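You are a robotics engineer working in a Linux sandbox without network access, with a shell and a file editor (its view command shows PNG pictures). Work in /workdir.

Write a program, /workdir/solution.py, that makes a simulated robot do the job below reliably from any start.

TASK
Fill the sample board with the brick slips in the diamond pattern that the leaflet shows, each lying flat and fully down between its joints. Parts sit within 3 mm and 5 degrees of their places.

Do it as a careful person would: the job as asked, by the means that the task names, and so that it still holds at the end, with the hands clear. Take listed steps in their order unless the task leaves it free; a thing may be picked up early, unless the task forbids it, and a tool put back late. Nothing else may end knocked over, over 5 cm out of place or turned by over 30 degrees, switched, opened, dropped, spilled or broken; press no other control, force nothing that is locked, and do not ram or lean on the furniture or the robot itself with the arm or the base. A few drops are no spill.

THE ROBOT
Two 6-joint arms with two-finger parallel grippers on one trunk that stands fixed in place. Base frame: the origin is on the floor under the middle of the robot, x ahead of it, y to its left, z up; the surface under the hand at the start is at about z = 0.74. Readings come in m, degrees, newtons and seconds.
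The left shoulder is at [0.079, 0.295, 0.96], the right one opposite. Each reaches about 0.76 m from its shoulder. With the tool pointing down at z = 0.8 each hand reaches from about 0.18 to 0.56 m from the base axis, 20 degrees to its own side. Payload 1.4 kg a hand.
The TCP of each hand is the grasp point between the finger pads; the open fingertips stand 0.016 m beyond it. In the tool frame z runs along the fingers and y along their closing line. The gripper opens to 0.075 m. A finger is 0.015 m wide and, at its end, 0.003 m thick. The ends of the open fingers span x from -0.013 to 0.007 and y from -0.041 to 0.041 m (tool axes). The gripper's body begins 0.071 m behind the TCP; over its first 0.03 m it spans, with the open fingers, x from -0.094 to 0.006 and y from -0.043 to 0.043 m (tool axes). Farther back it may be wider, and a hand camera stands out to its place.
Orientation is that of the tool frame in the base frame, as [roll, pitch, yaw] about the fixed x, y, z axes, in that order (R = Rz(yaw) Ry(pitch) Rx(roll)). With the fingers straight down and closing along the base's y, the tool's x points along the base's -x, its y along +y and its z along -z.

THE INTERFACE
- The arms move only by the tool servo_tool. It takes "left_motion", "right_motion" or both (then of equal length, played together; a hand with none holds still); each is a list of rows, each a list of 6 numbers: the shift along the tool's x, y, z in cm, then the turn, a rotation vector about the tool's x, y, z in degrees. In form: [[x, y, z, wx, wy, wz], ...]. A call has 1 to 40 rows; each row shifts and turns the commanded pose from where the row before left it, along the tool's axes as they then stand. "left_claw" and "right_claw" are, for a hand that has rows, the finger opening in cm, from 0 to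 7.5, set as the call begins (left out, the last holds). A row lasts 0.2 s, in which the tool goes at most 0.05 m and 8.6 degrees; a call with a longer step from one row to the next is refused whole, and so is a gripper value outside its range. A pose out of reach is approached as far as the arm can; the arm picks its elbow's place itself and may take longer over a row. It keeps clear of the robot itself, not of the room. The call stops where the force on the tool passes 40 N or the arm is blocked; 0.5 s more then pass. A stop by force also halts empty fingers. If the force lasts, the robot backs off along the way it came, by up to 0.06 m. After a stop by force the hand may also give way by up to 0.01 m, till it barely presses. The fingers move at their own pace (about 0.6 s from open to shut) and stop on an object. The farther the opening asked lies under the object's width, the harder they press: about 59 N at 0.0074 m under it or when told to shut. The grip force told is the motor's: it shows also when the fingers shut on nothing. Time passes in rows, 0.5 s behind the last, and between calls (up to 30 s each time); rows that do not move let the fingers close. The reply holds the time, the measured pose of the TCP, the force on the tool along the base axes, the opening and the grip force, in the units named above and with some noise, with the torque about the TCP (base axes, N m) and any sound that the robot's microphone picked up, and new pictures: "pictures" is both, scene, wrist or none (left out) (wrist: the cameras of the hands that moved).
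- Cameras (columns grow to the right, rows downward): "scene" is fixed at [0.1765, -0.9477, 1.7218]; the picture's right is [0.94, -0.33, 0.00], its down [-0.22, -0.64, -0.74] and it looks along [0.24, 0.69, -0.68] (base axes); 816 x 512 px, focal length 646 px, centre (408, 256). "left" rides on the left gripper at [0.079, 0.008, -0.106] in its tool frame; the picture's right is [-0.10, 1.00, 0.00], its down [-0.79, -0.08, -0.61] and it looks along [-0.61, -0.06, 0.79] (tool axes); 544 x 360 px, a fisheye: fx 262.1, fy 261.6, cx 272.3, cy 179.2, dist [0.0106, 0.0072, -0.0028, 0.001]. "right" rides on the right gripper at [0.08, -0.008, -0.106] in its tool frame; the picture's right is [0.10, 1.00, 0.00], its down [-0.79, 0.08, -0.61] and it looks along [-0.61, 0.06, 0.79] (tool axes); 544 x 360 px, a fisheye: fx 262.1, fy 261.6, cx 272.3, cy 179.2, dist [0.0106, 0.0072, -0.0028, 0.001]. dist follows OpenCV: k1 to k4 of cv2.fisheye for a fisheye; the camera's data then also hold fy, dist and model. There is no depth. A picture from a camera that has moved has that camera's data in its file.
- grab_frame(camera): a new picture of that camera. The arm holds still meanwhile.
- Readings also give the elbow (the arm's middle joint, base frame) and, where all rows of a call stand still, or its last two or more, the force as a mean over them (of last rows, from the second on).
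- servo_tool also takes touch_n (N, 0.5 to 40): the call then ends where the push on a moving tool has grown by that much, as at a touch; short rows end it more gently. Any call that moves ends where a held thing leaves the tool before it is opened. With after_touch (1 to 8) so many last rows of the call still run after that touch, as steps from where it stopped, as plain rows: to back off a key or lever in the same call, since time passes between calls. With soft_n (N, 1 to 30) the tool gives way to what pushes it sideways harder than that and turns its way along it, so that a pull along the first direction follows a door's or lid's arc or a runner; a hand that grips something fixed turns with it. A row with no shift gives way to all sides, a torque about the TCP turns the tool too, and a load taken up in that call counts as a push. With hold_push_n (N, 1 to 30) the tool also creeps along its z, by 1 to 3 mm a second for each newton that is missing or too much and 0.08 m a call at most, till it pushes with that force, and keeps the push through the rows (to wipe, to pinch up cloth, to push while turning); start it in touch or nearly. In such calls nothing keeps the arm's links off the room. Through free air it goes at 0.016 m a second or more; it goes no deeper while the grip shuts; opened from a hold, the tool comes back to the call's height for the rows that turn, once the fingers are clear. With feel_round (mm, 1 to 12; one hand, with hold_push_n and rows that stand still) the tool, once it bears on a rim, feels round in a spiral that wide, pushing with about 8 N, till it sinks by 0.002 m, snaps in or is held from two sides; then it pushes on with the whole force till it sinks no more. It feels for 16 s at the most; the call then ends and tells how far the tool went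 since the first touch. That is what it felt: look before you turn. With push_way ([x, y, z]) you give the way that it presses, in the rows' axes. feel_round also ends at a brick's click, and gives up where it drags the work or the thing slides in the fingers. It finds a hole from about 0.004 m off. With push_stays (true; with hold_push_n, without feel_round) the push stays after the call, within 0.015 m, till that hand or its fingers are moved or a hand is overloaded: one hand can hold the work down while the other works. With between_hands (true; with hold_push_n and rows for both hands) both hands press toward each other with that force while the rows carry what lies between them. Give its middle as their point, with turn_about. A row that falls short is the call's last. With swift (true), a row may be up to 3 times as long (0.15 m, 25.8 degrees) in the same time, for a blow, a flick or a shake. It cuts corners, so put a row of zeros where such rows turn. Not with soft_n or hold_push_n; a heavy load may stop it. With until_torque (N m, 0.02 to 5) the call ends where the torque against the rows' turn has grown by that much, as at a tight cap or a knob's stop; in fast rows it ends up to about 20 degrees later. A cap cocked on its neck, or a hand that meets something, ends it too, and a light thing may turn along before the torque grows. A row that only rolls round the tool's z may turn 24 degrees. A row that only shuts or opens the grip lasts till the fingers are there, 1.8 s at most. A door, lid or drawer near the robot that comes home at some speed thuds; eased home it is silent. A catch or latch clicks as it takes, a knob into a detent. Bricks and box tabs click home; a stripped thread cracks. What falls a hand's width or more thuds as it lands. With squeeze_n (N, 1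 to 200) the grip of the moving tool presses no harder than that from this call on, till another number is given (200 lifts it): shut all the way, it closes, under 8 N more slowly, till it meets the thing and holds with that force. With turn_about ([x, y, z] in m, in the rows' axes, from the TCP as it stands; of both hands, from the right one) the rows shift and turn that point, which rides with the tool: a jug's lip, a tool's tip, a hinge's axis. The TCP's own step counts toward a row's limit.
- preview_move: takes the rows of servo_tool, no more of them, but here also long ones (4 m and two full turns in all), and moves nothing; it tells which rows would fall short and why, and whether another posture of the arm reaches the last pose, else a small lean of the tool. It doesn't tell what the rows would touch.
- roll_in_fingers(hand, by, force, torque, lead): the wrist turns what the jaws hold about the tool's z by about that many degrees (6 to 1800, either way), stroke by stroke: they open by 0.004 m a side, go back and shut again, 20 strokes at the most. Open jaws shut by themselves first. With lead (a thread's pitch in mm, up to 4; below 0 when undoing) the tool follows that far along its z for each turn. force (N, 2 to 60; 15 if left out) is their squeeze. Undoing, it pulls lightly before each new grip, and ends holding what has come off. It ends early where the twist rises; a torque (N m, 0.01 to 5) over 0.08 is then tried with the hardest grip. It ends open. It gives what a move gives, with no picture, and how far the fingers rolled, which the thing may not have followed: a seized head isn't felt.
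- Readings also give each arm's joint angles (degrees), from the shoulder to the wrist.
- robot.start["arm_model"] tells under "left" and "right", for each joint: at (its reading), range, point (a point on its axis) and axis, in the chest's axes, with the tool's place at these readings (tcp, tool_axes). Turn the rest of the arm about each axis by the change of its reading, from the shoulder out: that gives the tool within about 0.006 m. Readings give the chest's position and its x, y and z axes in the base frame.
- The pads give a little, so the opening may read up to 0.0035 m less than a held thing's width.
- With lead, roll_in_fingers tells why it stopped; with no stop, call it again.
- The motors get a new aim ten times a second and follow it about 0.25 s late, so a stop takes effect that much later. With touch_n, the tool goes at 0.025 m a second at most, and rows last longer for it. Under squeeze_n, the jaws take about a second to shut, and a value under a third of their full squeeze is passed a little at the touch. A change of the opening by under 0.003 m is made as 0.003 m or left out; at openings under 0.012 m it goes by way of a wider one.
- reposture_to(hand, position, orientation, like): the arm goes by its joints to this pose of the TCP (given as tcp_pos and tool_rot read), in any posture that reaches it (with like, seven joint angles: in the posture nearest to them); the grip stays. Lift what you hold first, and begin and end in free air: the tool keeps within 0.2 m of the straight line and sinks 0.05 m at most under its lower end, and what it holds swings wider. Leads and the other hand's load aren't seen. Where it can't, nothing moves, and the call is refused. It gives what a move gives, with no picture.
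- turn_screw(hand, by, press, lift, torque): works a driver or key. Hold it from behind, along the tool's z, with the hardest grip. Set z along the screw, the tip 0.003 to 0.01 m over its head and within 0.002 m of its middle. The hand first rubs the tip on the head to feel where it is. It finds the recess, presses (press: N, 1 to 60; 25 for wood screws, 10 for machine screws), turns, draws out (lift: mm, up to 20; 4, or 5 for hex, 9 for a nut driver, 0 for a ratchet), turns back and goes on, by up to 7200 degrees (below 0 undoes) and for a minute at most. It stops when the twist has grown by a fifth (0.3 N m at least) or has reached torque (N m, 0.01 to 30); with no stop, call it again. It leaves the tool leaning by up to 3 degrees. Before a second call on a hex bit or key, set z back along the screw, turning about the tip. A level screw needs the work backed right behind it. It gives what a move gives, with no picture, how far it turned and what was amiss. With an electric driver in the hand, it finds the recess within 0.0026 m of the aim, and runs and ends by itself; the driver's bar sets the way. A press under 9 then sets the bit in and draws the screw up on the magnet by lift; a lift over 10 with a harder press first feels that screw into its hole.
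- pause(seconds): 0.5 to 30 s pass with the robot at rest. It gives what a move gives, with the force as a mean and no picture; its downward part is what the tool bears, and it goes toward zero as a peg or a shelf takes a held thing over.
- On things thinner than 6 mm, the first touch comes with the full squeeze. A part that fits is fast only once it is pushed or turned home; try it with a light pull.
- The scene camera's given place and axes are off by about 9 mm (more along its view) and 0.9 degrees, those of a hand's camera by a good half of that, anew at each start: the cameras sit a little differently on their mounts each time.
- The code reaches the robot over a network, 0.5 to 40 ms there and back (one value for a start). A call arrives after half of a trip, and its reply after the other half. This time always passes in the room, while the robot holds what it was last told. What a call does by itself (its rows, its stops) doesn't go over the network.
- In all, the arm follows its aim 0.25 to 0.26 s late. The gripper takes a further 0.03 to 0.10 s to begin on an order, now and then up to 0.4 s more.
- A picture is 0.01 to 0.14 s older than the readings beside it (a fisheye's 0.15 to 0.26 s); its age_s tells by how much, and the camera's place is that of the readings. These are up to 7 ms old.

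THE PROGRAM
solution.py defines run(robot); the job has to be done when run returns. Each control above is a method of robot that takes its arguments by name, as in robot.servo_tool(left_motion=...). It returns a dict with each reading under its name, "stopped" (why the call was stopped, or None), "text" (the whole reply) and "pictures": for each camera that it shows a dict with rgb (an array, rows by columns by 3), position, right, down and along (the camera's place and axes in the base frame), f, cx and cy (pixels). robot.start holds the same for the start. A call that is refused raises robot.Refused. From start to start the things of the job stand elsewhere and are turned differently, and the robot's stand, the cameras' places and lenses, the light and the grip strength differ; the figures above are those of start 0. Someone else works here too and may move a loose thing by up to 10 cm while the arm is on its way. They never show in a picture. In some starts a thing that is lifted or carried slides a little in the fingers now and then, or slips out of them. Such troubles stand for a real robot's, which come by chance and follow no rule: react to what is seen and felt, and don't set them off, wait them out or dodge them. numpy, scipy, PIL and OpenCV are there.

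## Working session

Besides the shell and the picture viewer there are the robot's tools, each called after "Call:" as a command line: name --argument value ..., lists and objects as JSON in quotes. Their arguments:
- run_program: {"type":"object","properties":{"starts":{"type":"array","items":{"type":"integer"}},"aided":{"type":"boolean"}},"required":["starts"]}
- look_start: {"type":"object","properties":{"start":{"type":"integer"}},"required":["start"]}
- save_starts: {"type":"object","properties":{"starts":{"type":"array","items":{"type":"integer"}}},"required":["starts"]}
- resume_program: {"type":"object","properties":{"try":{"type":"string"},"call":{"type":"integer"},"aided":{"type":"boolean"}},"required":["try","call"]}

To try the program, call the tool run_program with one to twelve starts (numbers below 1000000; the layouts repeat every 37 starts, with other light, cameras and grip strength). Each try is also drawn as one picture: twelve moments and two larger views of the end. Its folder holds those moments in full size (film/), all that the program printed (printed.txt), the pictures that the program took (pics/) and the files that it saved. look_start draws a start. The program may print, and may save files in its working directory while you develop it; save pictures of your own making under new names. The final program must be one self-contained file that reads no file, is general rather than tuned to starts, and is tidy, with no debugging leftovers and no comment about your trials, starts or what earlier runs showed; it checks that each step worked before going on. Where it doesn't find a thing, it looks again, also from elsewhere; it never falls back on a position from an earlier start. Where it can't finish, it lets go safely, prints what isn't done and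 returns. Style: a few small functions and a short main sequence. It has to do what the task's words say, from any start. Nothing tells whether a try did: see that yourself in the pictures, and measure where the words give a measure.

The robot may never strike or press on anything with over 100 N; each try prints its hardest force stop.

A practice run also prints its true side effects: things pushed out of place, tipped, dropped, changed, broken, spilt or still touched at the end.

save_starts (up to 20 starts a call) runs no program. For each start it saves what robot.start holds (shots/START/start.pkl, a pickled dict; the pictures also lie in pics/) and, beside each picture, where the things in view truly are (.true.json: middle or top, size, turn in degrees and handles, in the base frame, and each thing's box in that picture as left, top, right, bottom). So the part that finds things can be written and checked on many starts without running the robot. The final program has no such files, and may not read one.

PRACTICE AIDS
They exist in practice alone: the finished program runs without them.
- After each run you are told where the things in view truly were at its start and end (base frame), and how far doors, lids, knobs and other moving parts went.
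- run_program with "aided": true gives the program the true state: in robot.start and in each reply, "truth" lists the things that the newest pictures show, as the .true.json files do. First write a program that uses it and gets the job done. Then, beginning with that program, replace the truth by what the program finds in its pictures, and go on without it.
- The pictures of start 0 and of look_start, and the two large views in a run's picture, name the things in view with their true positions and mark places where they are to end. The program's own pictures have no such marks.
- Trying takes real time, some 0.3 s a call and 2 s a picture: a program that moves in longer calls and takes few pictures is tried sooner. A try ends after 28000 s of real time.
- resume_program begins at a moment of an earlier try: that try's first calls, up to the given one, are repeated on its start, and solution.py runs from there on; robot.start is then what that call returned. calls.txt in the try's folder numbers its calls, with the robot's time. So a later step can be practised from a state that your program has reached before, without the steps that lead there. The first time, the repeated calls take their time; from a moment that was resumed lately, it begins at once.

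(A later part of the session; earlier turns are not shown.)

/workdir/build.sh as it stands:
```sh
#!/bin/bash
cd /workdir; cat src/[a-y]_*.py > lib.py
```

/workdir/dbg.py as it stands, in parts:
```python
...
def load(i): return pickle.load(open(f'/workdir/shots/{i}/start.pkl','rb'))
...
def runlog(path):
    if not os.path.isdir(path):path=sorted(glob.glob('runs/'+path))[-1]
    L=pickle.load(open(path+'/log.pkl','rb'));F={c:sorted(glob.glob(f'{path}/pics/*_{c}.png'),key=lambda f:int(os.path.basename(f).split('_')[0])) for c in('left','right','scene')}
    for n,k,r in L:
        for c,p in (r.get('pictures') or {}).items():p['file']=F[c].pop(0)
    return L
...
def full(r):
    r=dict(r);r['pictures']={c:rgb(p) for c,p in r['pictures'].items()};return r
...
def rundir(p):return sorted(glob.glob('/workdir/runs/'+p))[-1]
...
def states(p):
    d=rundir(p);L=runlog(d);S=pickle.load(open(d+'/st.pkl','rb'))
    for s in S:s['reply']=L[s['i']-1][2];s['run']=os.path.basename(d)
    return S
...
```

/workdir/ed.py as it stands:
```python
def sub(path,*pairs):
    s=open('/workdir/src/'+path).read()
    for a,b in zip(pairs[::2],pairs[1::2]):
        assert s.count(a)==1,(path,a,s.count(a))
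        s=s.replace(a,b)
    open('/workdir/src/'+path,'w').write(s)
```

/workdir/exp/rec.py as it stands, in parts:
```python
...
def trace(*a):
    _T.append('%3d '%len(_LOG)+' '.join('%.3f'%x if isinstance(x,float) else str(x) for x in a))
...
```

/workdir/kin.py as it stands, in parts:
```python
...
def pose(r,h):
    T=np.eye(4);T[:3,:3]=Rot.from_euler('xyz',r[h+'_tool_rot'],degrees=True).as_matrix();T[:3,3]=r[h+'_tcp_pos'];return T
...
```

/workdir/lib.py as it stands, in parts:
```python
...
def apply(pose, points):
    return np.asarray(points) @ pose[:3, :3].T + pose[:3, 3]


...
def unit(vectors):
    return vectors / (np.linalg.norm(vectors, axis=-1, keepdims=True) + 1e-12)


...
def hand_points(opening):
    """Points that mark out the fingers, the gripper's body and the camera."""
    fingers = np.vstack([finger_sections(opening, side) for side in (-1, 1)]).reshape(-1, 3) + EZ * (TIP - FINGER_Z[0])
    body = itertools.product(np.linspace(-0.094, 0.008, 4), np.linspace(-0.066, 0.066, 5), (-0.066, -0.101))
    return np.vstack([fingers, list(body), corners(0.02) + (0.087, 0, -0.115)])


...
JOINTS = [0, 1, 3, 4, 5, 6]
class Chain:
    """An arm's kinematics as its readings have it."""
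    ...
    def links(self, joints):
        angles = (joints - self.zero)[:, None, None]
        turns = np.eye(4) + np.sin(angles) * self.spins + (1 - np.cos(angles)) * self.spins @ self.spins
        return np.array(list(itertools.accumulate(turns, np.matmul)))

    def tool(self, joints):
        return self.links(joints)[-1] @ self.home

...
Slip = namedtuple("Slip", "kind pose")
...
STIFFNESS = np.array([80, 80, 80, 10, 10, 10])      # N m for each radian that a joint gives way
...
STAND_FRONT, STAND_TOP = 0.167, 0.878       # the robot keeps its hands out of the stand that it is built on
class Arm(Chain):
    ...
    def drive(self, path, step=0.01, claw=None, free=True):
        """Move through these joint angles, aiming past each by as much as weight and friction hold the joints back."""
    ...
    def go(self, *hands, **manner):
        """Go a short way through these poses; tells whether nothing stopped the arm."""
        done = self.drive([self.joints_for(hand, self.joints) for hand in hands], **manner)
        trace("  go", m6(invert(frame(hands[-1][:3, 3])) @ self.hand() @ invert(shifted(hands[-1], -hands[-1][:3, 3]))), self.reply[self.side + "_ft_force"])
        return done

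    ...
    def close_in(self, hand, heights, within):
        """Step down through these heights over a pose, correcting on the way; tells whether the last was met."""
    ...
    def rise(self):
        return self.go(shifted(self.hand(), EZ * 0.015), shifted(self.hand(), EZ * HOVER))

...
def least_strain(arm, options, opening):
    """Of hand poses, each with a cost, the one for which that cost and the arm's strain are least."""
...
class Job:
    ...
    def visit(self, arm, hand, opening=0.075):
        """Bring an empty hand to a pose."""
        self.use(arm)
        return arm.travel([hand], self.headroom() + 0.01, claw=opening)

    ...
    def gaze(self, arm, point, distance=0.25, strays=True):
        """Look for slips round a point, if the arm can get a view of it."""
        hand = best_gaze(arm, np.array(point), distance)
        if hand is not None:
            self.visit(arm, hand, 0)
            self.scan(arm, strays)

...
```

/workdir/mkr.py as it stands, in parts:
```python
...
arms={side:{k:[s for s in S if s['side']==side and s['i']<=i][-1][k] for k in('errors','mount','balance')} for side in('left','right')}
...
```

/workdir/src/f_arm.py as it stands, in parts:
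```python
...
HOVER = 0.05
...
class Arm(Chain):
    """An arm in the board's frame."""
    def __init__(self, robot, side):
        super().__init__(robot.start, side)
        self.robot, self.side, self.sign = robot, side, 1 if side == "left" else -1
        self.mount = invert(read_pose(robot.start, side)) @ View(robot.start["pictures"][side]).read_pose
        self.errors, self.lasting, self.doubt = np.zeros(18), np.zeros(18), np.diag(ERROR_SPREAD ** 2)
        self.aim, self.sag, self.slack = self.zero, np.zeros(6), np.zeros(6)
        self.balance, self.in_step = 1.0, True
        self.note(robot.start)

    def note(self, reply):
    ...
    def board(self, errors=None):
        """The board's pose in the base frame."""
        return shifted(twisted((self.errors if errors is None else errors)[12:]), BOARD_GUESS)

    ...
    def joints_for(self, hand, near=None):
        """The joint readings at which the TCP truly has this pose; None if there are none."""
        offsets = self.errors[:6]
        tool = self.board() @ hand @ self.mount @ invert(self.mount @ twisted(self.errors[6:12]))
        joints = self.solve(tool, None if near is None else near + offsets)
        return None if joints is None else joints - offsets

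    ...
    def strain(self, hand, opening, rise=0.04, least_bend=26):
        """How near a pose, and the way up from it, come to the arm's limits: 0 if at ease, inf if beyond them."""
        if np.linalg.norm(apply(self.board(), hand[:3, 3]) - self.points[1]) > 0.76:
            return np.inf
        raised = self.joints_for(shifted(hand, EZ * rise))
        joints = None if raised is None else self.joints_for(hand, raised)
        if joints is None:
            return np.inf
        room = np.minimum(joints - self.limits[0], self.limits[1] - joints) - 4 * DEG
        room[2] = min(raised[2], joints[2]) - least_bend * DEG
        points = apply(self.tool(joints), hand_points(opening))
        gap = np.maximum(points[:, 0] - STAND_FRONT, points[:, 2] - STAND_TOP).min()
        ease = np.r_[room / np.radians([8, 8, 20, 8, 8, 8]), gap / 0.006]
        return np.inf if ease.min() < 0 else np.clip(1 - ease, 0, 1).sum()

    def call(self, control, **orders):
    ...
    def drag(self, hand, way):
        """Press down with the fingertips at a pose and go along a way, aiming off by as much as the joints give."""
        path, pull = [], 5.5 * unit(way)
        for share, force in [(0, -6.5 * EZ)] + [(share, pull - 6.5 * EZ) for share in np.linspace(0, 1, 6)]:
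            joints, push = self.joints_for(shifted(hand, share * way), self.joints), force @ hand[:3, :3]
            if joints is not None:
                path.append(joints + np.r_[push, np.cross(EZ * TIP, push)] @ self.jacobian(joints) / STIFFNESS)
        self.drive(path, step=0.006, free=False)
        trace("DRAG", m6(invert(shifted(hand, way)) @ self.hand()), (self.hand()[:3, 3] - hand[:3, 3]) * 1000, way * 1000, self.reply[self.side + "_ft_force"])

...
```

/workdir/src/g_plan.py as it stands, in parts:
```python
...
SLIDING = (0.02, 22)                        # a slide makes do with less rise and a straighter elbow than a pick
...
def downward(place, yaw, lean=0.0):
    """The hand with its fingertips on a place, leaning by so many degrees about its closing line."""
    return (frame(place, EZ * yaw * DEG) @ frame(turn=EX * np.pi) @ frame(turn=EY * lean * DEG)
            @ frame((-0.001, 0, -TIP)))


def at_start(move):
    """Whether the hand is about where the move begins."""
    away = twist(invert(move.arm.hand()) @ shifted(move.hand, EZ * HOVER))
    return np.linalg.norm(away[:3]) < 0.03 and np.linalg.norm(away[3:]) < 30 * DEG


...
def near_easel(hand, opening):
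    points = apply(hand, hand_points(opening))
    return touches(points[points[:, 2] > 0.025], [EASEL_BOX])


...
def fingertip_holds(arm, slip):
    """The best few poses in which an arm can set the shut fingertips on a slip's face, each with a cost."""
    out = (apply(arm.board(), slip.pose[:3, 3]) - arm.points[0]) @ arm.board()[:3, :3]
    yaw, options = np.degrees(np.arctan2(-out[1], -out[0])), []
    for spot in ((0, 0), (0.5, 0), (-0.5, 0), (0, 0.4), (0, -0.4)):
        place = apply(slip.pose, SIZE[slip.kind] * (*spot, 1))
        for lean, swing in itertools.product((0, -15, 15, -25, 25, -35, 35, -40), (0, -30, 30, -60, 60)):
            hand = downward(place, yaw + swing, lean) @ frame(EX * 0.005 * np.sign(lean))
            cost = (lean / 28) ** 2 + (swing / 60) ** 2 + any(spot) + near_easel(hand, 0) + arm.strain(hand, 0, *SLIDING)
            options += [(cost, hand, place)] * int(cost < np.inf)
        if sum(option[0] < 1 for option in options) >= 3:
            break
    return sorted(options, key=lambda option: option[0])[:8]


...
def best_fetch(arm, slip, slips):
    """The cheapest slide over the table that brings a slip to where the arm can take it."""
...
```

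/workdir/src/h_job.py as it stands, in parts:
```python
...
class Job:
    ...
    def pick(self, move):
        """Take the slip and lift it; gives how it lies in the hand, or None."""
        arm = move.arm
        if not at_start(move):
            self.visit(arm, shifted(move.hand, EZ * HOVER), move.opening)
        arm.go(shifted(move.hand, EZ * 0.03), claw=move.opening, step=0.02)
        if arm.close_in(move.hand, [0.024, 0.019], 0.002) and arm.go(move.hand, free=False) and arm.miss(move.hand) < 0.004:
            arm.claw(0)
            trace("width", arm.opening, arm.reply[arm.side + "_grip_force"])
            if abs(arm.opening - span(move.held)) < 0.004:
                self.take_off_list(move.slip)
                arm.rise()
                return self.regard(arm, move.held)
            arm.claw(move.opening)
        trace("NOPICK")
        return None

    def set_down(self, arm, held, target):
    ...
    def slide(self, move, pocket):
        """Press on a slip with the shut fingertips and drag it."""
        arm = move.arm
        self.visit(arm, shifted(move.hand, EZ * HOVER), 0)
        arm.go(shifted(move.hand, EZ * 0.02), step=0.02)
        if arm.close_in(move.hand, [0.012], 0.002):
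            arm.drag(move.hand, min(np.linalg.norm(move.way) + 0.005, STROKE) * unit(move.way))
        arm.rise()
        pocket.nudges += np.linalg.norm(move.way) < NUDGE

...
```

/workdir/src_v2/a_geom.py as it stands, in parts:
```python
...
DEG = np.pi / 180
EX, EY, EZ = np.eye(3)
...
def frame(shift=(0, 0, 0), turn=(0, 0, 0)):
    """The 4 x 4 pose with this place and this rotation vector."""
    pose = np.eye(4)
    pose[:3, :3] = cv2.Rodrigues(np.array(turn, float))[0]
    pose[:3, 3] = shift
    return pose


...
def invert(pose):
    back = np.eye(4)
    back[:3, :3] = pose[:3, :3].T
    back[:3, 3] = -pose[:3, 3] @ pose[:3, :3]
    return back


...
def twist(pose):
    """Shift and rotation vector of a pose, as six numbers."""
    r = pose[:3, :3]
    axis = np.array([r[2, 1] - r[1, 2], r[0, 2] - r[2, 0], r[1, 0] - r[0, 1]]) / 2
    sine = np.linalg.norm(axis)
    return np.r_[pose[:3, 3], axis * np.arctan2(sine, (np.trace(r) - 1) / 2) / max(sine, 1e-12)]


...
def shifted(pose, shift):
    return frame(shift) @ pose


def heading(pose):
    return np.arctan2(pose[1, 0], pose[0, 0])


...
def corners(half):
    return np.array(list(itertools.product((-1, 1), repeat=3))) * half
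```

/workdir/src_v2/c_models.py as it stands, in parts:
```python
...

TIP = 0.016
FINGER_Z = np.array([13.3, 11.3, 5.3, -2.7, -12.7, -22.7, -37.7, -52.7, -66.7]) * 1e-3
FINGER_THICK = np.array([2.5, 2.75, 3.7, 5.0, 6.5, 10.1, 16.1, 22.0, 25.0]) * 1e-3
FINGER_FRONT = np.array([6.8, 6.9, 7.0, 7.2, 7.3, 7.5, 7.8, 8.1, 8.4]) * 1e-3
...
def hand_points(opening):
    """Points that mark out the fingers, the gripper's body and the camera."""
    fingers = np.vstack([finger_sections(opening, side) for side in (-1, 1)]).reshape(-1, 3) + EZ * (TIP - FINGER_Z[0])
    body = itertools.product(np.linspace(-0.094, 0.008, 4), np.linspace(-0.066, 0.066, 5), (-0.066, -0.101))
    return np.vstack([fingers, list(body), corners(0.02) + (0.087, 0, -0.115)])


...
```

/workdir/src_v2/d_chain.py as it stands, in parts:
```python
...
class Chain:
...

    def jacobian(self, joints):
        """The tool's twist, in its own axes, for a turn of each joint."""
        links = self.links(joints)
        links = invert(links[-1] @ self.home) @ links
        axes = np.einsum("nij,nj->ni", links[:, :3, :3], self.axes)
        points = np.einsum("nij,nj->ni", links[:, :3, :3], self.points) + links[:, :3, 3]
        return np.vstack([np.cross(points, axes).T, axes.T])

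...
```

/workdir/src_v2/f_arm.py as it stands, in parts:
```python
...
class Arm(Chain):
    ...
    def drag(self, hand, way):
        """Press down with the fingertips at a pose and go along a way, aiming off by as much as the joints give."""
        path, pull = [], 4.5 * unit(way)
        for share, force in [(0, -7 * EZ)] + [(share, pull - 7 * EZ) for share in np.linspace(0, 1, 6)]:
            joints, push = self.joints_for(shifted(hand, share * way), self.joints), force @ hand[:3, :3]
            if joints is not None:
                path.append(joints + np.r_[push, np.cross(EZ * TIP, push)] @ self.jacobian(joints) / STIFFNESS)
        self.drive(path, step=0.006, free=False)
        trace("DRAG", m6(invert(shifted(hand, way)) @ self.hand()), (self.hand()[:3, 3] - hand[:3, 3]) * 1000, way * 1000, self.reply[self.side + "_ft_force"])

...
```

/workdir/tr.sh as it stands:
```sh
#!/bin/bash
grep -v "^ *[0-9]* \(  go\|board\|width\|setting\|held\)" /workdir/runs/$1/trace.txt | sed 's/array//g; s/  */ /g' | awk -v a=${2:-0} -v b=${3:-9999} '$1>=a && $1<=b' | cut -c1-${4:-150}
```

View /workdir/runs/018_start44/film.png

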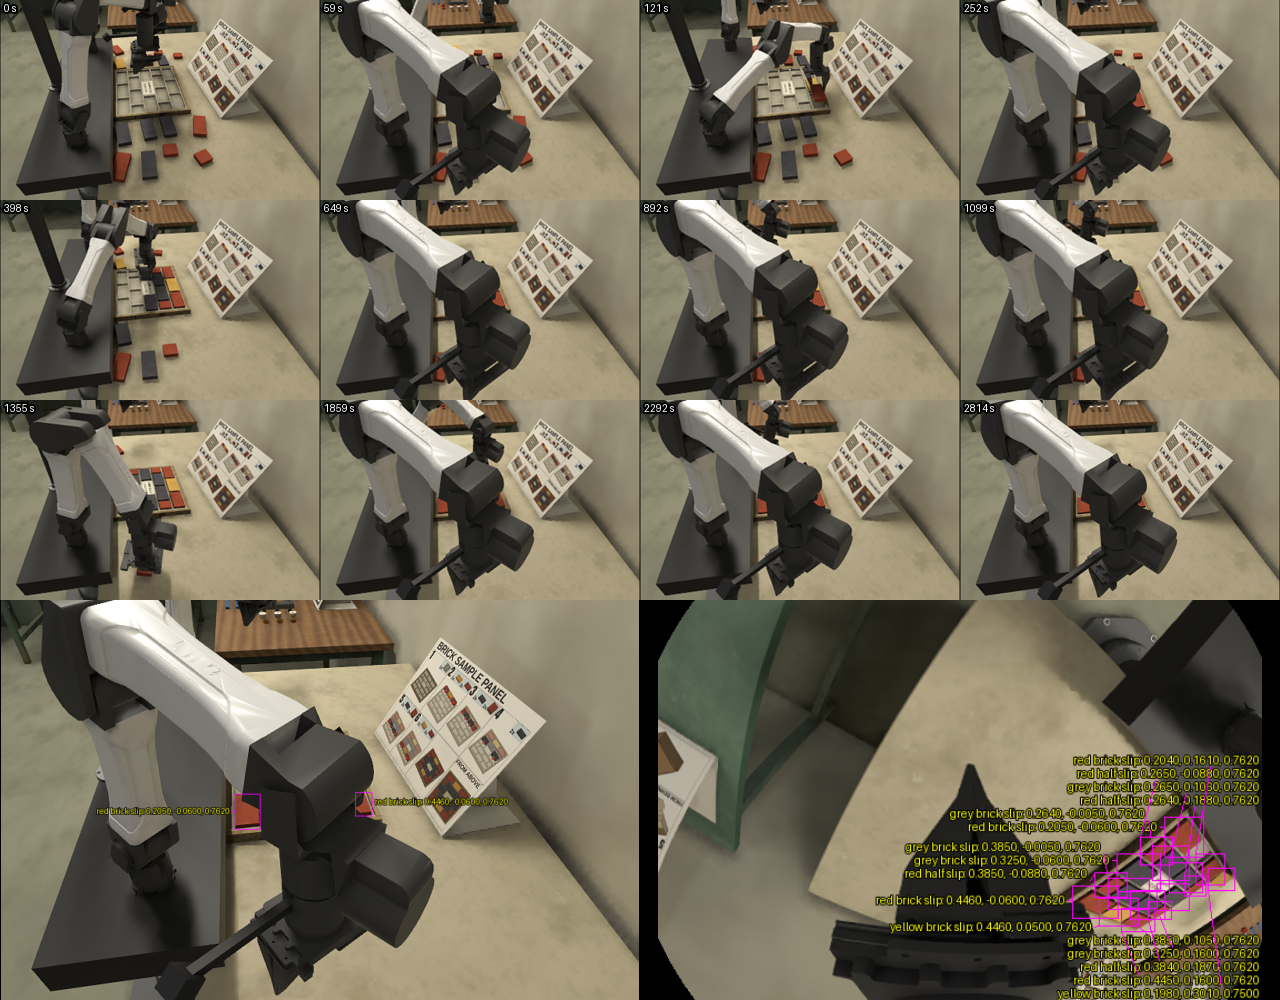

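```bash
cd /workdir && cat > an22.py <<'E'
from dbg import *
import glob,re
np.set_printoptions(precision=0,suppress=True,linewidth=200)
R=[];seen=set()
for d in sorted(glob.glob('runs/01[2-8]*')):
    if not os.path.exists(d+'/log.pkl'):continue
    L=pickle.load(open(d+'/log.pkl','rb'))
    if 'arm_model' not in L[0][2]:continue
    for side in('left','right'):
        ch=Chain(L[0][2],side)
        for i,(n,k,r) in enumerate(L,1):
            if side+'_tcp_pos' in r and side+'_motion' in k:
                j=np.radians(r[side+'_joint angles'])[JOINTS];T=ch.tool(j);lk=ch.links(j)
                c=apply(T,(.087,0,-.115));sh=apply(lk[0],ch.points[1]);el=apply(lk[2],ch.points[2]);u=unit(el-sh)
                P=apply(T,hand_points(0));gap=np.maximum(P[:,0]-STAND_FRONT,P[:,2]-STAND_TOP).min()
                d1=np.linalg.norm(c-sh);hit="robot's body" in r['text']
                key=(d,hit,*np.round(np.degrees(j)/5).astype(int))
                if (d1<.085 or hit) and key not in seen:
                    seen.add(key);R.append((d1*1e3,hit,d[5:],i,(c-sh)*1e3,np.degrees(j),round(gap*1e3)))
for r in sorted(R,key=lambda r:r[0]):print('%.0f'%r[0],*r[1:])
E
python an22.py | head -70; grep -n "refused" -m3 runs/018_start44/printed.txt; ./tr.sh 018_start44 0 9999 120 | grep -v STOPPED | awk '$1>425' | awk '/CHOSE|DRAG|ASIDE|SEARCH|INSPECT/' | awk '{k=$2" "$3" "$4" "$6; if(k!=p)print; p=k}' | head -30
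```

```text
51 True 018_start44 764 [40. 30. -9.] [  8.   1. 147.  43.  92. -15.] -2
52 True 018_start44 771 [40. 33.  2.] [  4.  -3. 146.  46.  91. -15.] 6
54 True 018_start44 1182 [46. 27. -1.] [  4.   2. 144.  46.  92. -13.] 7
54 True 018_start44 543 [49. 23. -0.] [ 10.   4. 144.  47.  93. -12.] 1
55 False 018_start44 1184 [ 46.  27. -11.] [  5.   4. 145.  43.  92. -13.] 7
55 False 018_start44 1183 [ 47.  27. -12.] [  5.   4. 145.  42.  91. -13.] 7
56 True 018_start44 421 [53. 18.  7.] [ 14.   3. 143.  49.  93. -12.] 2
57 True 018_start44 410 [26. 41. 29.] [ -7. -12. 143.  55.  89. -17.] 5
57 True 018_start44 561 [53. 18.  8.] [ 15.   3. 143.  49.  93. -13.] 3
57 True 018_start44 1180 [44. 31. 20.] [  5.  -3. 143.  52.  92. -15.] 4
58 False 018_start44 544 [ 53.  20. -12.] [ 10.   7. 144.  43.  92. -12.] 4
58 True 018_start44 541 [51. 22. 17.] [  9.   1. 142.  52.  93. -12.] 4
58 False 018_start44 546 [ 53.  22. -12.] [ 10.   7. 144.  43.  93. -12.] 3
58 True 018_start44 818 [47. 27. 21.] [ 10.  -3. 142.  52.  93. -14.] 5
58 True 018_start44 1207 [50. 24. 19.] [ 11.  -1. 142.  52.  92. -14.] 5
59 True 018_start44 428 [51. 23. 18.] [ 12.  -1. 142.  52.  93. -14.] 5
59 False 018_start44 753 [57.  9. 11.] [ 18.   4. 141.  50.  92. -10.] 5
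59 False 018_start44 1167 [ 55.  17. -13.] [ 12.   8. 144.  43.  92. -11.] 2
59 True 018_start44 809 [54. 18. 17.] [ 12.   2. 141.  52.  92. -12.] 5
59 True 018_start44 568 [52. 21. 18.] [ 13.   0. 142.  52.  92. -13.] 5
59 False 018_start44 392 [57. 10. 14.] [ 18.   3. 141.  51.  93. -11.] 4
60 False 018_start44 1035 [57. 12. 11.] [ 14.   4. 141.  50.  93. -10.] 8
60 False 018_start44 381 [58. 11.  7.] [ 10.   5. 140.  49.  92.  -9.] 12
60 True 018_start44 948 [58. 12. 12.] [ 13.   4. 140.  50.  92. -10.] 11
61 True 018_start44 391 [59.  7. 14.] [ 18.   4. 140.  51.  93. -10.] 8
61 True 018_start44 419 [54. 17. 22.] [ 13.   1. 140.  53.  93. -12.] 5
61 True 018_start44 559 [55. 15. 23.] [ 14.   1. 140.  53.  92. -11.] 5
61 False 018_start44 604 [ 60. -11.   3.] [  0.   7. 139.  48.  88.   4.] 16
61 True 018_start44 1033 [58. 13. 16.] [ 13.   3. 140.  52.  93. -10.] 8
61 False 018_start44 1024 [61. -5. -9.] [  1.  11. 140.  45.  89.   2.] 14
62 True 018_start44 366 [61. -6.  4.] [ -1.   8. 139.  49.  89.   2.] 15
62 True 018_start44 368 [61. -6.  2.] [ -1.   9. 139.  48.  89.   3.] 15
62 True 018_start44 1023 [61. -5. -8.] [ -0.  11. 140.  46.  89.   2.] 14
62 False 018_start44 949 [59. 13. 12.] [ 13.   4. 140.  50.  92. -10.] 11
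62 False 018_start56 363 [ 51.  25. -23.] [-10.  13. 142.  41.  90.  -7.] 2
62 True 018_start44 749 [59.  8. 18.] [ 18.   3. 140.  52.  92. -10.] 8
62 False 018_start44 938 [62. -1.  1.] [  3.   9. 139.  48.  90.  -1.] 16
62 True 018_start44 388 [58.  8. 20.] [ 18.   2. 140.  53.  93. -10.] 6
62 True 018_start44 377 [59. 13. 15.] [ 11.   4. 140.  51.  92. -10.] 12
63 False 012_start19 396 [59. 20.  2.] [ -7.   9. 139.  49.  90.  -6.] 13
63 False 018_start44 602 [ 62. -10.   1.] [ -0.   8. 139.  48.  88.   4.] 17
63 False 018_start44 370 [63. -4.  5.] [ -1.   8. 138.  49.  89.   2.] 17
63 True 018_start44 562 [54. 29. 16.] [ 21.  -2. 144.  51.  94. -19.] -2
64 True 018_start44 765 [41. 48. -3.] [ 13.  -6. 150.  45.  93. -24.] -4
64 False 018_start44 646 [ 57. -28.   6.] [-21.   8. 138.  49.  93.  -1.] 4
64 True 018_start56 361 [55. 31.  6.] [ -8.   9. 139.  50.  91. -10.] 4
64 False 018_start44 437 [58. 12. 26.] [ 17.   1. 139.  54.  93. -11.] 7
65 False 018_start44 1216 [59. 12. 23.] [ 15.   2. 139.  54.  92. -11.] 8
65 False 018_start56 364 [ 51.  25. -32.] [-10.  16. 143.  39.  90.  -7.] -1
65 False 018_start44 465 [61.  3. 24.] [ 19.   3. 138.  54.  92.  -9.] 9
65 True 018_start44 478 [61.  3. 24.] [ 18.   3. 138.  54.  92.  -9.] 10
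65 False 013_start7 373 [ 61. -24.   3.] [-22.  10. 138.  49.  92.   1.] 7
66 True 018_start44 422 [54. 32. 17.] [ 21.  -3. 144.  51.  94. -20.] -1
66 False 018_start44 451 [59.  9. 28.] [ 19.   1. 139.  55.  93. -11.] 6
66 False 018_start44 453 [59.  8. 28.] [ 19.   1. 139.  55.  92. -11.] 7
67 False 018_start44 870 [61.  2. 27.] [ 20.   3. 138.  55.  93.  -9.] 8
67 True 018_start44 397 [54. 12. 38.] [ 18.  -3. 139.  57.  93. -11.] 5
67 True 018_start44 447 [58.  8. 32.] [ 18.   1. 138.  56.  92. -10.] 6
67 True 018_start44 758 [54. 11. 39.] [ 19.  -3. 139.  58.  93. -11.] 5
68 True 018_start44 1122 [62.  3. 28.] [ 17.   3. 137.  55.  92.  -8.] 11
68 True 018_start44 475 [61.  2. 30.] [ 18.   2. 137.  56.  92.  -9.] 9
68 False 018_start44 647 [ 58. -27. -24.] [-22.  14. 140.  41.  92.  -0.] 4
69 False 012_start19 401 [ 61.  23. -24.] [ -8.  15. 140.  42.  90.  -6.] 11
69 False 014_start44 361 [69. -8.  3.] [ -4.   9. 138.  49.  88.   5.] 23
69 False 013_start7 339 [69. -9.  0.] [ -4.  10. 138.  48.  88.   6.] 23
71 True 018_start44 1189 [32. 33. 54.] [ -4. -12. 138.  62.  90. -13.] 4
71 True 018_start44 550 [43. 24. 51.] [  3.  -7. 138.  61.  92. -11.] 4
72 True 018_start44 414 [19. 66. 22.] [ -5. -18. 148.  54.  90. -30.] -4
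72 False 013_start7 374 [ 62. -25. -27.] [-22.  15. 140.  41.  91.   0.] 8
72 True 018_start44 1173 [45. 21. 53.] [  6.  -7. 137.  61.  91. -10.] 5
1:A move was refused: it found no way there; nothing moved
2:A move was refused: it found no way there; nothing moved
3:A move was refused: it found no way there; nothing moved
432 CHOSE yellow 4 7.087 ('Slide', False, 'left', ([-126.8, 251.9, -10.1, 0. , -0. , 99.5]))
608 SEARCH
645 CHOSE red 4 6.087 ('Slide', False, 'right', ([-138.4, -402.4, -11.1, -0.1, -0.1, 73. ]))
650 DRAG [-48.2 18.8 -1.6 -4.3 -10.9 -0.3] [110.6 25.1 -10.9] [ 60.1 24.9 0. ] [-1.4, -0.4, 0.6]
653 CHOSE red 4 5.787 ('Slide', False, 'right', ([-115. , -396. , -12.4, 0.4, 0.4, 75.5]))
657 DRAG [-14.7 1.3 -1.5 -0.3 -3.4 0.4] [69.4 -2.8 -2.3] [ 55. 0. 0.] [-5.0, -0.2, 7.8]
660 CHOSE red 4 2.315 ('Carry', False, 'right', ([ -57.5, -396.7, -13.1, -0. , 0. , 75.7]))
681 CHOSE red 4 8.404 ('Slide', False, 'left', ([-142.3, 423.5, -11.7, 0.1, -0.1, 111.6]))
681 ASIDE
684 CHOSE red 4 8.657 ('Slide', False, 'left', ([-144.3, 423.6, -10.2, 0. , 0. , 111.8]))
688 DRAG [-16. 4.3 -1.2 -0.4 -3.6 -0.3] [ 76.1 -21.5 -3. ] [ 60.1 -24.9 0. ] [-4.5, 0.0, 5.3]
691 CHOSE red 4 3.564 ('Carry', False, 'left', ([-90.4, 412.5, -10.8, 0. , 0.1, 111.5]))
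712 INSPECT
723 CHOSE yellow 4 7.087 ('Slide', False, 'left', ([-128.8, 251.5, -10.2, -0. , 0.2, 99.5]))
723 ASIDE
726 CHOSE yellow 4 7.087 ('Slide', False, 'left', ([-127.6, 252.5, -11.8, 0. , 0. , 99.7]))
887 SEARCH
930 CHOSE yellow 4 7.067 ('Slide', False, 'left', ([-127.3, 250.3, -12.1, 0.2, 0.2, 99.3]))
930 ASIDE
933 CHOSE yellow 4 7.067 ('Slide', False, 'left', ([-129.4, 252.6, -10.7, 0. , 0. , 99.7]))
993 INSPECT
1016 CHOSE yellow 4 7.087 ('Slide', False, 'left', ([-127.1, 250.8, -10.8, -0. , -0.1, 100.1]))
1016 ASIDE
1019 CHOSE yellow 4 7.087 ('Slide', False, 'left', ([-126.7, 252.2, -11.9, 0. , 0. , 99.5]))
1232 SEARCH
1277 CHOSE yellow 4 6.994 ('Slide', False, 'left', ([-127.5, 250.4, -11.8, 0.3, 0.1, 99.3]))
1277 ASIDE
1280 CHOSE yellow 4 6.994 ('Slide', False, 'left', ([-129.5, 252.1, -11.2, 0. , -0. , 99.8]))
1291 INSPECTException ignored on flushing sys.stdout:
BrokenPipeError: [Errno 32] Broken pipe
```

```bash
cd /workdir && python - <<'E'
from ed import sub
sub('c_models.py','corners(0.02) + (0.087, 0, -0.115)','corners(0.02) + CAMERA_BODY')  if False else None
sub('b_view.py','corners(0.02) + (0.087, 0, -0.115)','corners(0.02) + CAMERA_BODY','TIP = 0.016\n','TIP = 0.016\nCAMERA_BODY = (0.087, 0, -0.115)\n')
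sub('d_chain.py','''    def jacobian(self, joints):''','''    def camera_gap(self, joints):
        """How far the hand's camera is from the middle of the upper arm."""
        links = self.links(joints)
        shoulder, elbow = (apply(links[i], self.points[i]) for i in (1, 2))
        return np.linalg.norm(np.linspace(shoulder, elbow, 20) - apply(links[-1] @ self.home, CAMERA_BODY), axis=1).min()

    def jacobian(self, joints):''')
sub('f_arm.py','''        ease = np.r_[room / np.radians([8, 8, 20, 8, 8, 8]), gap / 0.006]
        return np.inf if ease.min() < 0 else np.clip(1 - ease, 0, 1).sum()
''','''        camera_gap = min(self.camera_gap(joints), self.camera_gap(raised)) - 0.069
        ease = np.r_[room / np.radians([8, 8, 20, 8, 8, 8]), gap / 0.006, camera_gap / 0.012]
        failures = sum(alike(hand, failed, 0.015, 10) for failed in self.failed)
        return np.inf if ease.min() < 0 else np.clip(1 - ease, 0, 1).sum() + failures
''','''        self.balance, self.in_step = 1.0, True
''','''        self.balance, self.in_step = 1.0, True
        self.failed = []                    # poses of the hand from which a move has not worked
''')
sub('a_geom.py','''def heading(pose):
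    return np.arctan2(pose[1, 0], pose[0, 0])
''','''def alike(one, other, distance, degrees):
    between = invert(one) @ other
    return np.linalg.norm(between[:3, 3]) < distance and np.trace(between[:3, :3]) > 1 + 2 * np.cos(degrees * DEG)
''')
sub('g_plan.py','''    away = twist(invert(move.arm.hand()) @ shifted(move.hand, EZ * HOVER))
    return np.linalg.norm(away[:3]) < 0.03 and np.linalg.norm(away[3:]) < 30 * DEG
''','''    return alike(move.arm.hand(), shifted(move.hand, EZ * HOVER), 0.03, 30)
''','''        for lean, swing in itertools.product((0, -15, 15, -25, 25, -35, 35, -40), (0, -30, 30, -60, 60)):
            hand = downward(place, yaw + swing, lean) @ frame(EX * 0.005 * np.sign(lean))
            cost = (lean / 28) ** 2 + (swing / 60) ** 2 + any(spot) + near_easel(hand, 0) + arm.strain(hand, 0, *SLIDING)
            options += [(cost, hand, place)] * int(cost < np.inf)
''','''        for lean, swing, roll in itertools.product((0, -15, 15, -25, 25, -35, 35, -40), (0, -35, 35), (0, -45, 45, -90, 90)):
            hand = downward(place, yaw + swing, lean) @ frame(EX * 0.005 * np.sign(lean) * (roll == 0), EZ * roll * DEG)
            if apply(hand, hand_points(0)[72:])[:, 2].min() > 0.012:
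                cost = (lean / 28) ** 2 + (swing / 60) ** 2 + abs(roll) / 180 + any(spot) + near_easel(hand, 0)
                options.append((cost + arm.strain(hand, 0, *SLIDING), hand, place))
''','''    return sorted(options, key=lambda option: option[0])[:8]
''','''    return [option for option in sorted(options, key=lambda option: option[0])[:8] if option[0] < np.inf]
''')
sub('h_job.py','''        trace("NOPICK")
''','''        trace("NOPICK")
        arm.failed.append(move.hand)
''','''        pocket.nudges += ''','''        arm.failed.append(move.hand)
        pocket.nudges += ''')
E
grep -n "heading" src/*.py; ./mk.sh; cat >> dbg.py <<'E'
def heading(pose):return np.arctan2(pose[1,0],pose[0,0])
E
cat > an23.py <<'E'
from dbg import *
import time
np.set_printoptions(precision=0,suppress=True,linewidth=200)
for run,i,side,kind in(('018_start44',365,'left','yellow'),('018_start44',645,'right','red'),('018_start56',360,'left','yellow'),('018_start56',429,'right','red'),('018_start47',385,'right','red')):
    S=states(run);s=[s for s in S if s['i']<=i and s['side']==side][-1];L=runlog(rundir(run))
    class R:start=full(L[0][2])
    a=Arm(R,side);a.errors=s['errors'];a.mount=s['mount'];slips=[Slip(*x) for x in [t for t in S if t['i']>i][0]['loose']]
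    sl=[x for x in slips if x.kind==kind and x.pose[1,3]*a.sign>0];sl=max(sl,key=lambda x:abs(x.pose[0,3]))
    t=time.time();H=fingertip_holds(a,sl);t1=time.time();c,m=best_fetch(a,sl,slips)
    print(run,i,apply(a.board(),sl.pose[:3,3])*1e3,round(t1-t,1),round(time.time()-t1,1),[round(h[0],1) for h in H])
    j=a.joints_for(m.hand);print('   ',round(c,1),m.way*1e3,apply(invert(sl.pose)@m.hand,EZ*TIP)*1e3,np.degrees(j),m.hand[:3,2]*100,round(a.camera_gap(j)*1e3))
E
python an23.py
```

```text
src/a_geom.py:61:def heading(pose):Traceback (most recent call last):
  File "<stdin>", line 3, in <module>
  File "/workdir/ed.py", line 4, in sub
    assert s.count(a)==1,(path,a,s.count(a))
           ^^^^^^^^^^^^^
AssertionError: ('b_view.py', 'corners(0.02) + (0.087, 0, -0.115)', 0)
Traceback (most recent call last):
  File "/workdir/an23.py", line 8, in <module>
    sl=[x for x in slips if x.kind==kind and x.pose[1,3]*a.sign>0];sl=max(sl,key=lambda x:abs(x.pose[0,3]))
                                                                      ~~~^^^^^^^^^^^^^^^^^^^^^^^^^^^^^^^^^^
ValueError: max() iterable argument is empty
```

```bash
cd /workdir && python - <<'E'
from ed import sub
sub('c_models.py','corners(0.02) + (0.087, 0, -0.115)','corners(0.02) + CAMERA_BODY','TIP = 0.016\n','TIP = 0.016\nCAMERA_BODY = (0.087, 0, -0.115)\n')
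sub('d_chain.py','''    def jacobian(self, joints):''','''    def camera_gap(self, joints):
        """How far the hand's camera is from the middle of the upper arm."""
        links = self.links(joints)
        shoulder, elbow = (apply(links[i], self.points[i]) for i in (1, 2))
        return np.linalg.norm(np.linspace(shoulder, elbow, 20) - apply(links[-1] @ self.home, CAMERA_BODY), axis=1).min()

    def jacobian(self, joints):''')
sub('f_arm.py','''        ease = np.r_[room / np.radians([8, 8, 20, 8, 8, 8]), gap / 0.006]
        return np.inf if ease.min() < 0 else np.clip(1 - ease, 0, 1).sum()
''','''        camera_gap = min(self.camera_gap(joints), self.camera_gap(raised)) - 0.069
        ease = np.r_[room / np.radians([8, 8, 20, 8, 8, 8]), gap / 0.006, camera_gap / 0.012]
        failures = sum(alike(hand, failed, 0.015, 10) for failed in self.failed)
        return np.inf if ease.min() < 0 else np.clip(1 - ease, 0, 1).sum() + failures
''','''        self.balance, self.in_step = 1.0, True
''','''        self.balance, self.in_step = 1.0, True
        self.failed = []                    # poses of the hand from which a move has not worked
''')
sub('a_geom.py','''def heading(pose):
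    return np.arctan2(pose[1, 0], pose[0, 0])
''','''def alike(one, other, distance, degrees):
    between = invert(one) @ other
    return np.linalg.norm(between[:3, 3]) < distance and np.trace(between[:3, :3]) > 1 + 2 * np.cos(degrees * DEG)
''')
sub('g_plan.py','''    away = twist(invert(move.arm.hand()) @ shifted(move.hand, EZ * HOVER))
    return np.linalg.norm(away[:3]) < 0.03 and np.linalg.norm(away[3:]) < 30 * DEG
''','''    return alike(move.arm.hand(), shifted(move.hand, EZ * HOVER), 0.03, 30)
''','''        for lean, swing in itertools.product((0, -15, 15, -25, 25, -35, 35, -40), (0, -30, 30, -60, 60)):
            hand = downward(place, yaw + swing, lean) @ frame(EX * 0.005 * np.sign(lean))
            cost = (lean / 28) ** 2 + (swing / 60) ** 2 + any(spot) + near_easel(hand, 0) + arm.strain(hand, 0, *SLIDING)
            options += [(cost, hand, place)] * int(cost < np.inf)
''','''        for lean, swing, roll in itertools.product((0, -15, 15, -25, 25, -35, 35, -40), (0, -35, 35), (0, -45, 45, -90, 90)):
            hand = downward(place, yaw + swing, lean) @ frame(EX * 0.005 * np.sign(lean) * (roll == 0), EZ * roll * DEG)
            if apply(hand, hand_points(0)[72:])[:, 2].min() > 0.012:
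                cost = (lean / 28) ** 2 + (swing / 60) ** 2 + abs(roll) / 180 + any(spot) + near_easel(hand, 0)
                options.append((cost + arm.strain(hand, 0, *SLIDING), hand, place))
''','''    return sorted(options, key=lambda option: option[0])[:8]
''','''    return [option for option in sorted(options, key=lambda option: option[0])[:8] if option[0] < np.inf]
''')
sub('h_job.py','''        trace("NOPICK")
''','''        trace("NOPICK")
        arm.failed.append(move.hand)
''','''        pocket.nudges += ''','''        arm.failed.append(move.hand)
        pocket.nudges += ''')
E
grep -n "heading" src/*.py; ./mk.sh; sed -i "s/\[t for t in S if t\['i'\]>i\]\[0\]\['loose'\]/[t for t in S if t['i']<i-3][-1]['loose']/" an23.py; python an23.py
```

```text
018_start44 365 [193. 310. 749.] 0.2 0.7 [np.float64(0.7), np.float64(0.8), np.float64(1.0), np.float64(1.0), np.float64(1.0), np.float64(1.0), np.float64(1.1), np.float64(1.1)]
    1.6 [80.  0.  0.] [ 2. 12. 12.] [ -4.  29. 134.  42.  88.   5.] [-42.  -3. -91.] 95
018_start44 645 [ 183. -349.  749.] 1.3 1.9 [np.float64(0.6), np.float64(0.8), np.float64(1.0), np.float64(1.1), np.float64(1.2), np.float64(1.4), np.float64(1.4), np.float64(1.4)]
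    1.4 [80.  0.  0.] [-4. 11. 11.] [ -8.  17. 146.  32.  98. -21.] [-25.  -6. -97.] 91
018_start56 360 [188. 319. 751.] 2.1 1.7 [np.float64(0.8), np.float64(1.0), np.float64(1.1), np.float64(1.4), np.float64(1.4), np.float64(1.6), np.float64(1.6), np.float64(1.7)]
    1.6 [74. 31.  0.] [-2. 11. 12.] [ -8.  29. 135.  43.  90.  -6.] [-42.  -6. -91.] 90
018_start56 429 [ 173. -361.  750.] 1.1 3.0 [np.float64(1.1), np.float64(1.5), np.float64(1.7), np.float64(1.7), np.float64(1.8), np.float64(1.9), np.float64(2.0), np.float64(2.1)]
    2.3 [102.  42.   0.] [-1.  4. 11.] [-15.  16. 146.  30.  98. -21.] [-26.  -3. -97.] 96
018_start47 385 [ 678. -207.  741.] 2.1 3.4 [np.float64(1.5), np.float64(1.5), np.float64(1.8), np.float64(2.0), np.float64(2.1), np.float64(2.1), np.float64(2.2), np.float64(2.2)]
    3.5 [-139.  -57.    0.] [ 0. -9. 10.] [ 4. 78. 32. 45. 88. 89.] [ 42.   6. -91.] 355
```

```bash
cd /workdir && cat > exp/drag2.py <<'E'
def true_slip(robot,arm,near):
    T=[t for t in robot.grab_frame(camera=arm.side)['truth']] or [t for t in robot.grab_frame(camera='scene')['truth']]
    t=min(T,key=lambda t:np.linalg.norm(np.array(t['centre'])-near));return np.array(t['centre']),t['yaw'],t['tilt']
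def exp(job,robot):
    arm=job.arms[1];c=np.array([.184,-.353,.75])
    for lean,roll,N,pull in((25,0,6.5,5.5),(25,0,10,5.5),(25,0,10,3),(25,0,6.5,2),(25,90,6.5,4),(25,90,10,5),(25,45,8,4),(15,0,8,4),(15,0,6.5,5.5),(15,0,12,6)):
        job.loose=[];job.gaze(arm,apply(invert(arm.board()),c),.22,False);slip=min(job.loose,key=lambda s:np.linalg.norm(apply(arm.board(),s.pose[:3,3])-c))
        c,y0,tilt=true_slip(robot,arm,c);c0=c
        opts=[downward(apply(slip.pose,(0,0,.01))-EX*.004,180+sw,lean)@frame(EX*.005*(roll==0),EZ*r*DEG) for sw in(0,-15,-30) for r in(roll,-roll)]
        cost,hand=least_strain(arm,[(0,h) for h in opts],0)
        print('TRY',lean,roll,N,pull,c*1e3,cost,end=' ')
        if cost==np.inf:print();continue
        job.visit(arm,shifted(hand,EZ*.05),0);arm.go(shifted(hand,EZ*.02));arm.close_in(hand,[.012],.002);path=[]
        for d,f in((0,0),(0,1),(.01,1),(.02,1),(.03,1),(.04,1),(.05,1)):
            h=shifted(hand,EX*d);F=EX*pull*f-N*EZ;j=arm.joints_for(h,arm.joints);p=F@h[:3,:3]
            path.append(j+np.r_[p,np.cross(EZ*TIP,p)]@arm.jacobian(j)/STIFFNESS)
        arm.drive(path,step=.006,free=False);tip=(apply(arm.hand(),EZ*TIP)-apply(hand,EZ*TIP))*1e3;F=arm.reply['right_ft_force'];st=(arm.reply['stopped'] or '')[:60]
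        arm.rise();job.loose=[];job.gaze(arm,apply(invert(arm.board()),c+EX*.04),.22,False);c,y,tilt=true_slip(robot,arm,c)
        print('  tip',tip,'slip',(c-c0)*1e3,y-y0,tilt,F,st)
        back=c[0]-.192
        if back>.004:
            p=slip.pose[:3,3]+(c-c0);h=downward(p+EX*.045,90,0)
            _,h=least_strain(arm,[(0,shifted(downward(p+EX*.045,yw,l),-EX*(back+.016))) for yw in(180,150,-150) for l in(0,15)],0)
            if h is None:continue
            h=shifted(h,EX*(back+.016))
            job.visit(arm,shifted(h,EZ*.05),0);arm.go(shifted(h,EZ*.015));arm.go(h);arm.go(shifted(h,-EX*(.014+back)),step=.005,free=False);arm.go(h,free=False);arm.rise();c=c-EX*back
E
sed -n 640,648p runs/018_start44/calls.txt | cut -c1-100; python mkr.py 018_start44 642 exp/drag2.py
```

```text
640 1307.1 s servo_tool
641 1309.3 s servo_tool
642 1313.2 s servo_tool
643 1313.2 s grab_frame
644 1325.5 s servo_tool
645 1326.8 s servo_tool
646 1328.0 s servo_tool
647 1333.7 s servo_tool
648 1336.7 s servo_tool
```

Call:
resume_program --try "018_start44" --call 642 --aided true

```text
start 44: the program ran to its end; ended at 1689 s after 172 calls; force stops 0; side effects: none; picture: runs/019_start44/film.png
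truly, at the start (base frame, m): red brick slip middle [0.504, -0.213, 0.75], turned -105.0 degrees; yellow brick slip middle [0.297, 0.458, 0.75], turned -81.0 degrees; red brick slip middle [0.184, -0.353, 0.75], turned -107.0 degrees; red half slip middle [0.472, -0.36, 0.75], turned -72.0 degrees; grey brick slip middle [0.283, 0.325, 0.75], turned -97.0 degrees; grey brick slip middle [0.297, -0.2, 0.75], turned -85.0 degrees; red half slip middle [0.543, 0.354, 0.75], turned -94.0 degrees; grey brick slip middle [0.28, -0.359, 0.75], turned -92.0 degrees; grey brick slip middle [0.377, -0.197, 0.75], turned -88.0 degrees; red half slip middle [0.363, -0.313, 0.75], turned -92.0 degrees; grey brick slip middle [0.442, 0.303, 0.75], turned -86.0 degrees; grey brick slip middle [0.198, -0.211, 0.75], turned -84.0 degrees; red half slip middle [0.431, 0.406, 0.75], turned -105.0 degrees; red brick slip middle [0.36, 0.331, 0.75], turned -92.0 degrees; yellow brick slip middle [0.198, 0.301, 0.75], turned -80.0 degrees; red brick slip middle [0.182, 0.474, 0.75], turned -68.0 degrees
truly, at the end (base frame, m): red brick slip middle [0.446, -0.06, 0.762], turned 90.0 degrees; yellow brick slip middle [0.446, 0.05, 0.762], turned -90.0 degrees; red brick slip middle [0.201, -0.401, 0.75], turned -73.0 degrees; red half slip middle [0.385, -0.088, 0.762], turned 90.0 degrees; grey brick slip middle [0.385, 0.105, 0.762], turned -90.0 degrees; grey brick slip middle [0.325, 0.16, 0.762], turned -90.0 degrees; red half slip middle [0.384, 0.187, 0.762], turned 90.0 degrees; grey brick slip middle [0.264, -0.005, 0.762], turned 90.0 degrees; grey brick slip middle [0.325, -0.06, 0.762], turned 90.0 degrees; red half slip middle [0.264, 0.188, 0.762], turned -90.0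 degrees; grey brick slip middle [0.385, -0.005, 0.762], turned -90.0 degrees; grey brick slip middle [0.265, 0.106, 0.762], turned 90.0 degrees; red half slip middle [0.265, -0.088, 0.762], turned 90.0 degrees; red brick slip middle [0.445, 0.16, 0.762], turned -90.0 degrees; yellow brick slip middle [0.198, 0.301, 0.75], turned -80.0 degrees; red brick slip middle [0.182, 0.474, 0.75], turned -68.0 degrees
TRY 25 0 6.5 5.5 [ 219. -344.  750.] 0.0   tip [60.4 -3.  -3. ] slip [44. -2.  0.] 0.0 0 [-4.9, -1.4, 8.7] 
TRY 25 0 10 5.5 [ 197. -337.  750.] 0.0   tip [58.7 -2.4 -3.4] slip [42. -2.  0.] 0.0 0 [-4.2, -0.2, 11.5] 
TRY 25 0 10 3 [ 200. -337.  750.] 0.0   tip [46.1 -1.4 -2.7] slip [30. -1.  0.] 1.0 0 [-5.5, -1.4, 8.5] 
TRY 25 0 6.5 2 [ 200. -339.  750.] 0.0   tip [49.2 -0.7 -2.3] slip [24. -1.  0.] 0.0 0 [-4.2, -0.8, 5.6] 
TRY 25 90 6.5 4 [ 201. -343.  750.] 0.06035632610543096   tip [61.6  0.4 -2.6] slip [41. -1.  0.] 0.0 0 [-4.3, -1.2, 6.6] 
TRY 25 90 10 5 [ 198. -351.  750.] 0.5995022760583576   tip [61.  -2.3 -3. ] slip [42. -3.  0.] 0.0 0 [-5.0, -0.7, 9.1] 
TRY 25 45 8 4 [ 200. -362.  750.] 0.0   tip [55.3 -2.6 -1.3] slip [36. -1.  0.] 3.0 0 [-5.6, 0.2, 6.6] 
TRY 15 0 8 4 [ 200. -370.  750.] 0.0   tip [59.5 -2.4 -3.4] slip [42. -1.  0.] 0.0 0 [-4.3, 0.1, 7.5] 
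TRY 15 0 6.5 5.5 [ 200. -377.  750.] 0.0   tip [69.  -4.5 -3.5] slip [52. -4.  0.] -1.0 0 [-4.8, -0.4, 7.4] 
TRY 15 0 12 6 [ 203. -390.  750.] 0.0   tip [61.4 -3.8 -3.8] slip [44. -3.  0.] 0.0 0 [-7.6, 0.5, 11.7]
```

```bash
cd /workdir && python - <<'E'
from ed import sub
sub('f_arm.py','[(0, -6.5 * EZ)] + [(share, pull - 6.5 * EZ)','[(0, -7 * EZ)] + [(share, pull - 7 * EZ)','5.5 * unit(way)','5 * unit(way)')
sub('h_job.py','np.linalg.norm(move.way) + 0.005','np.linalg.norm(move.way) + 0.008')
E
./mk.sh
```

```text
(no output)
```

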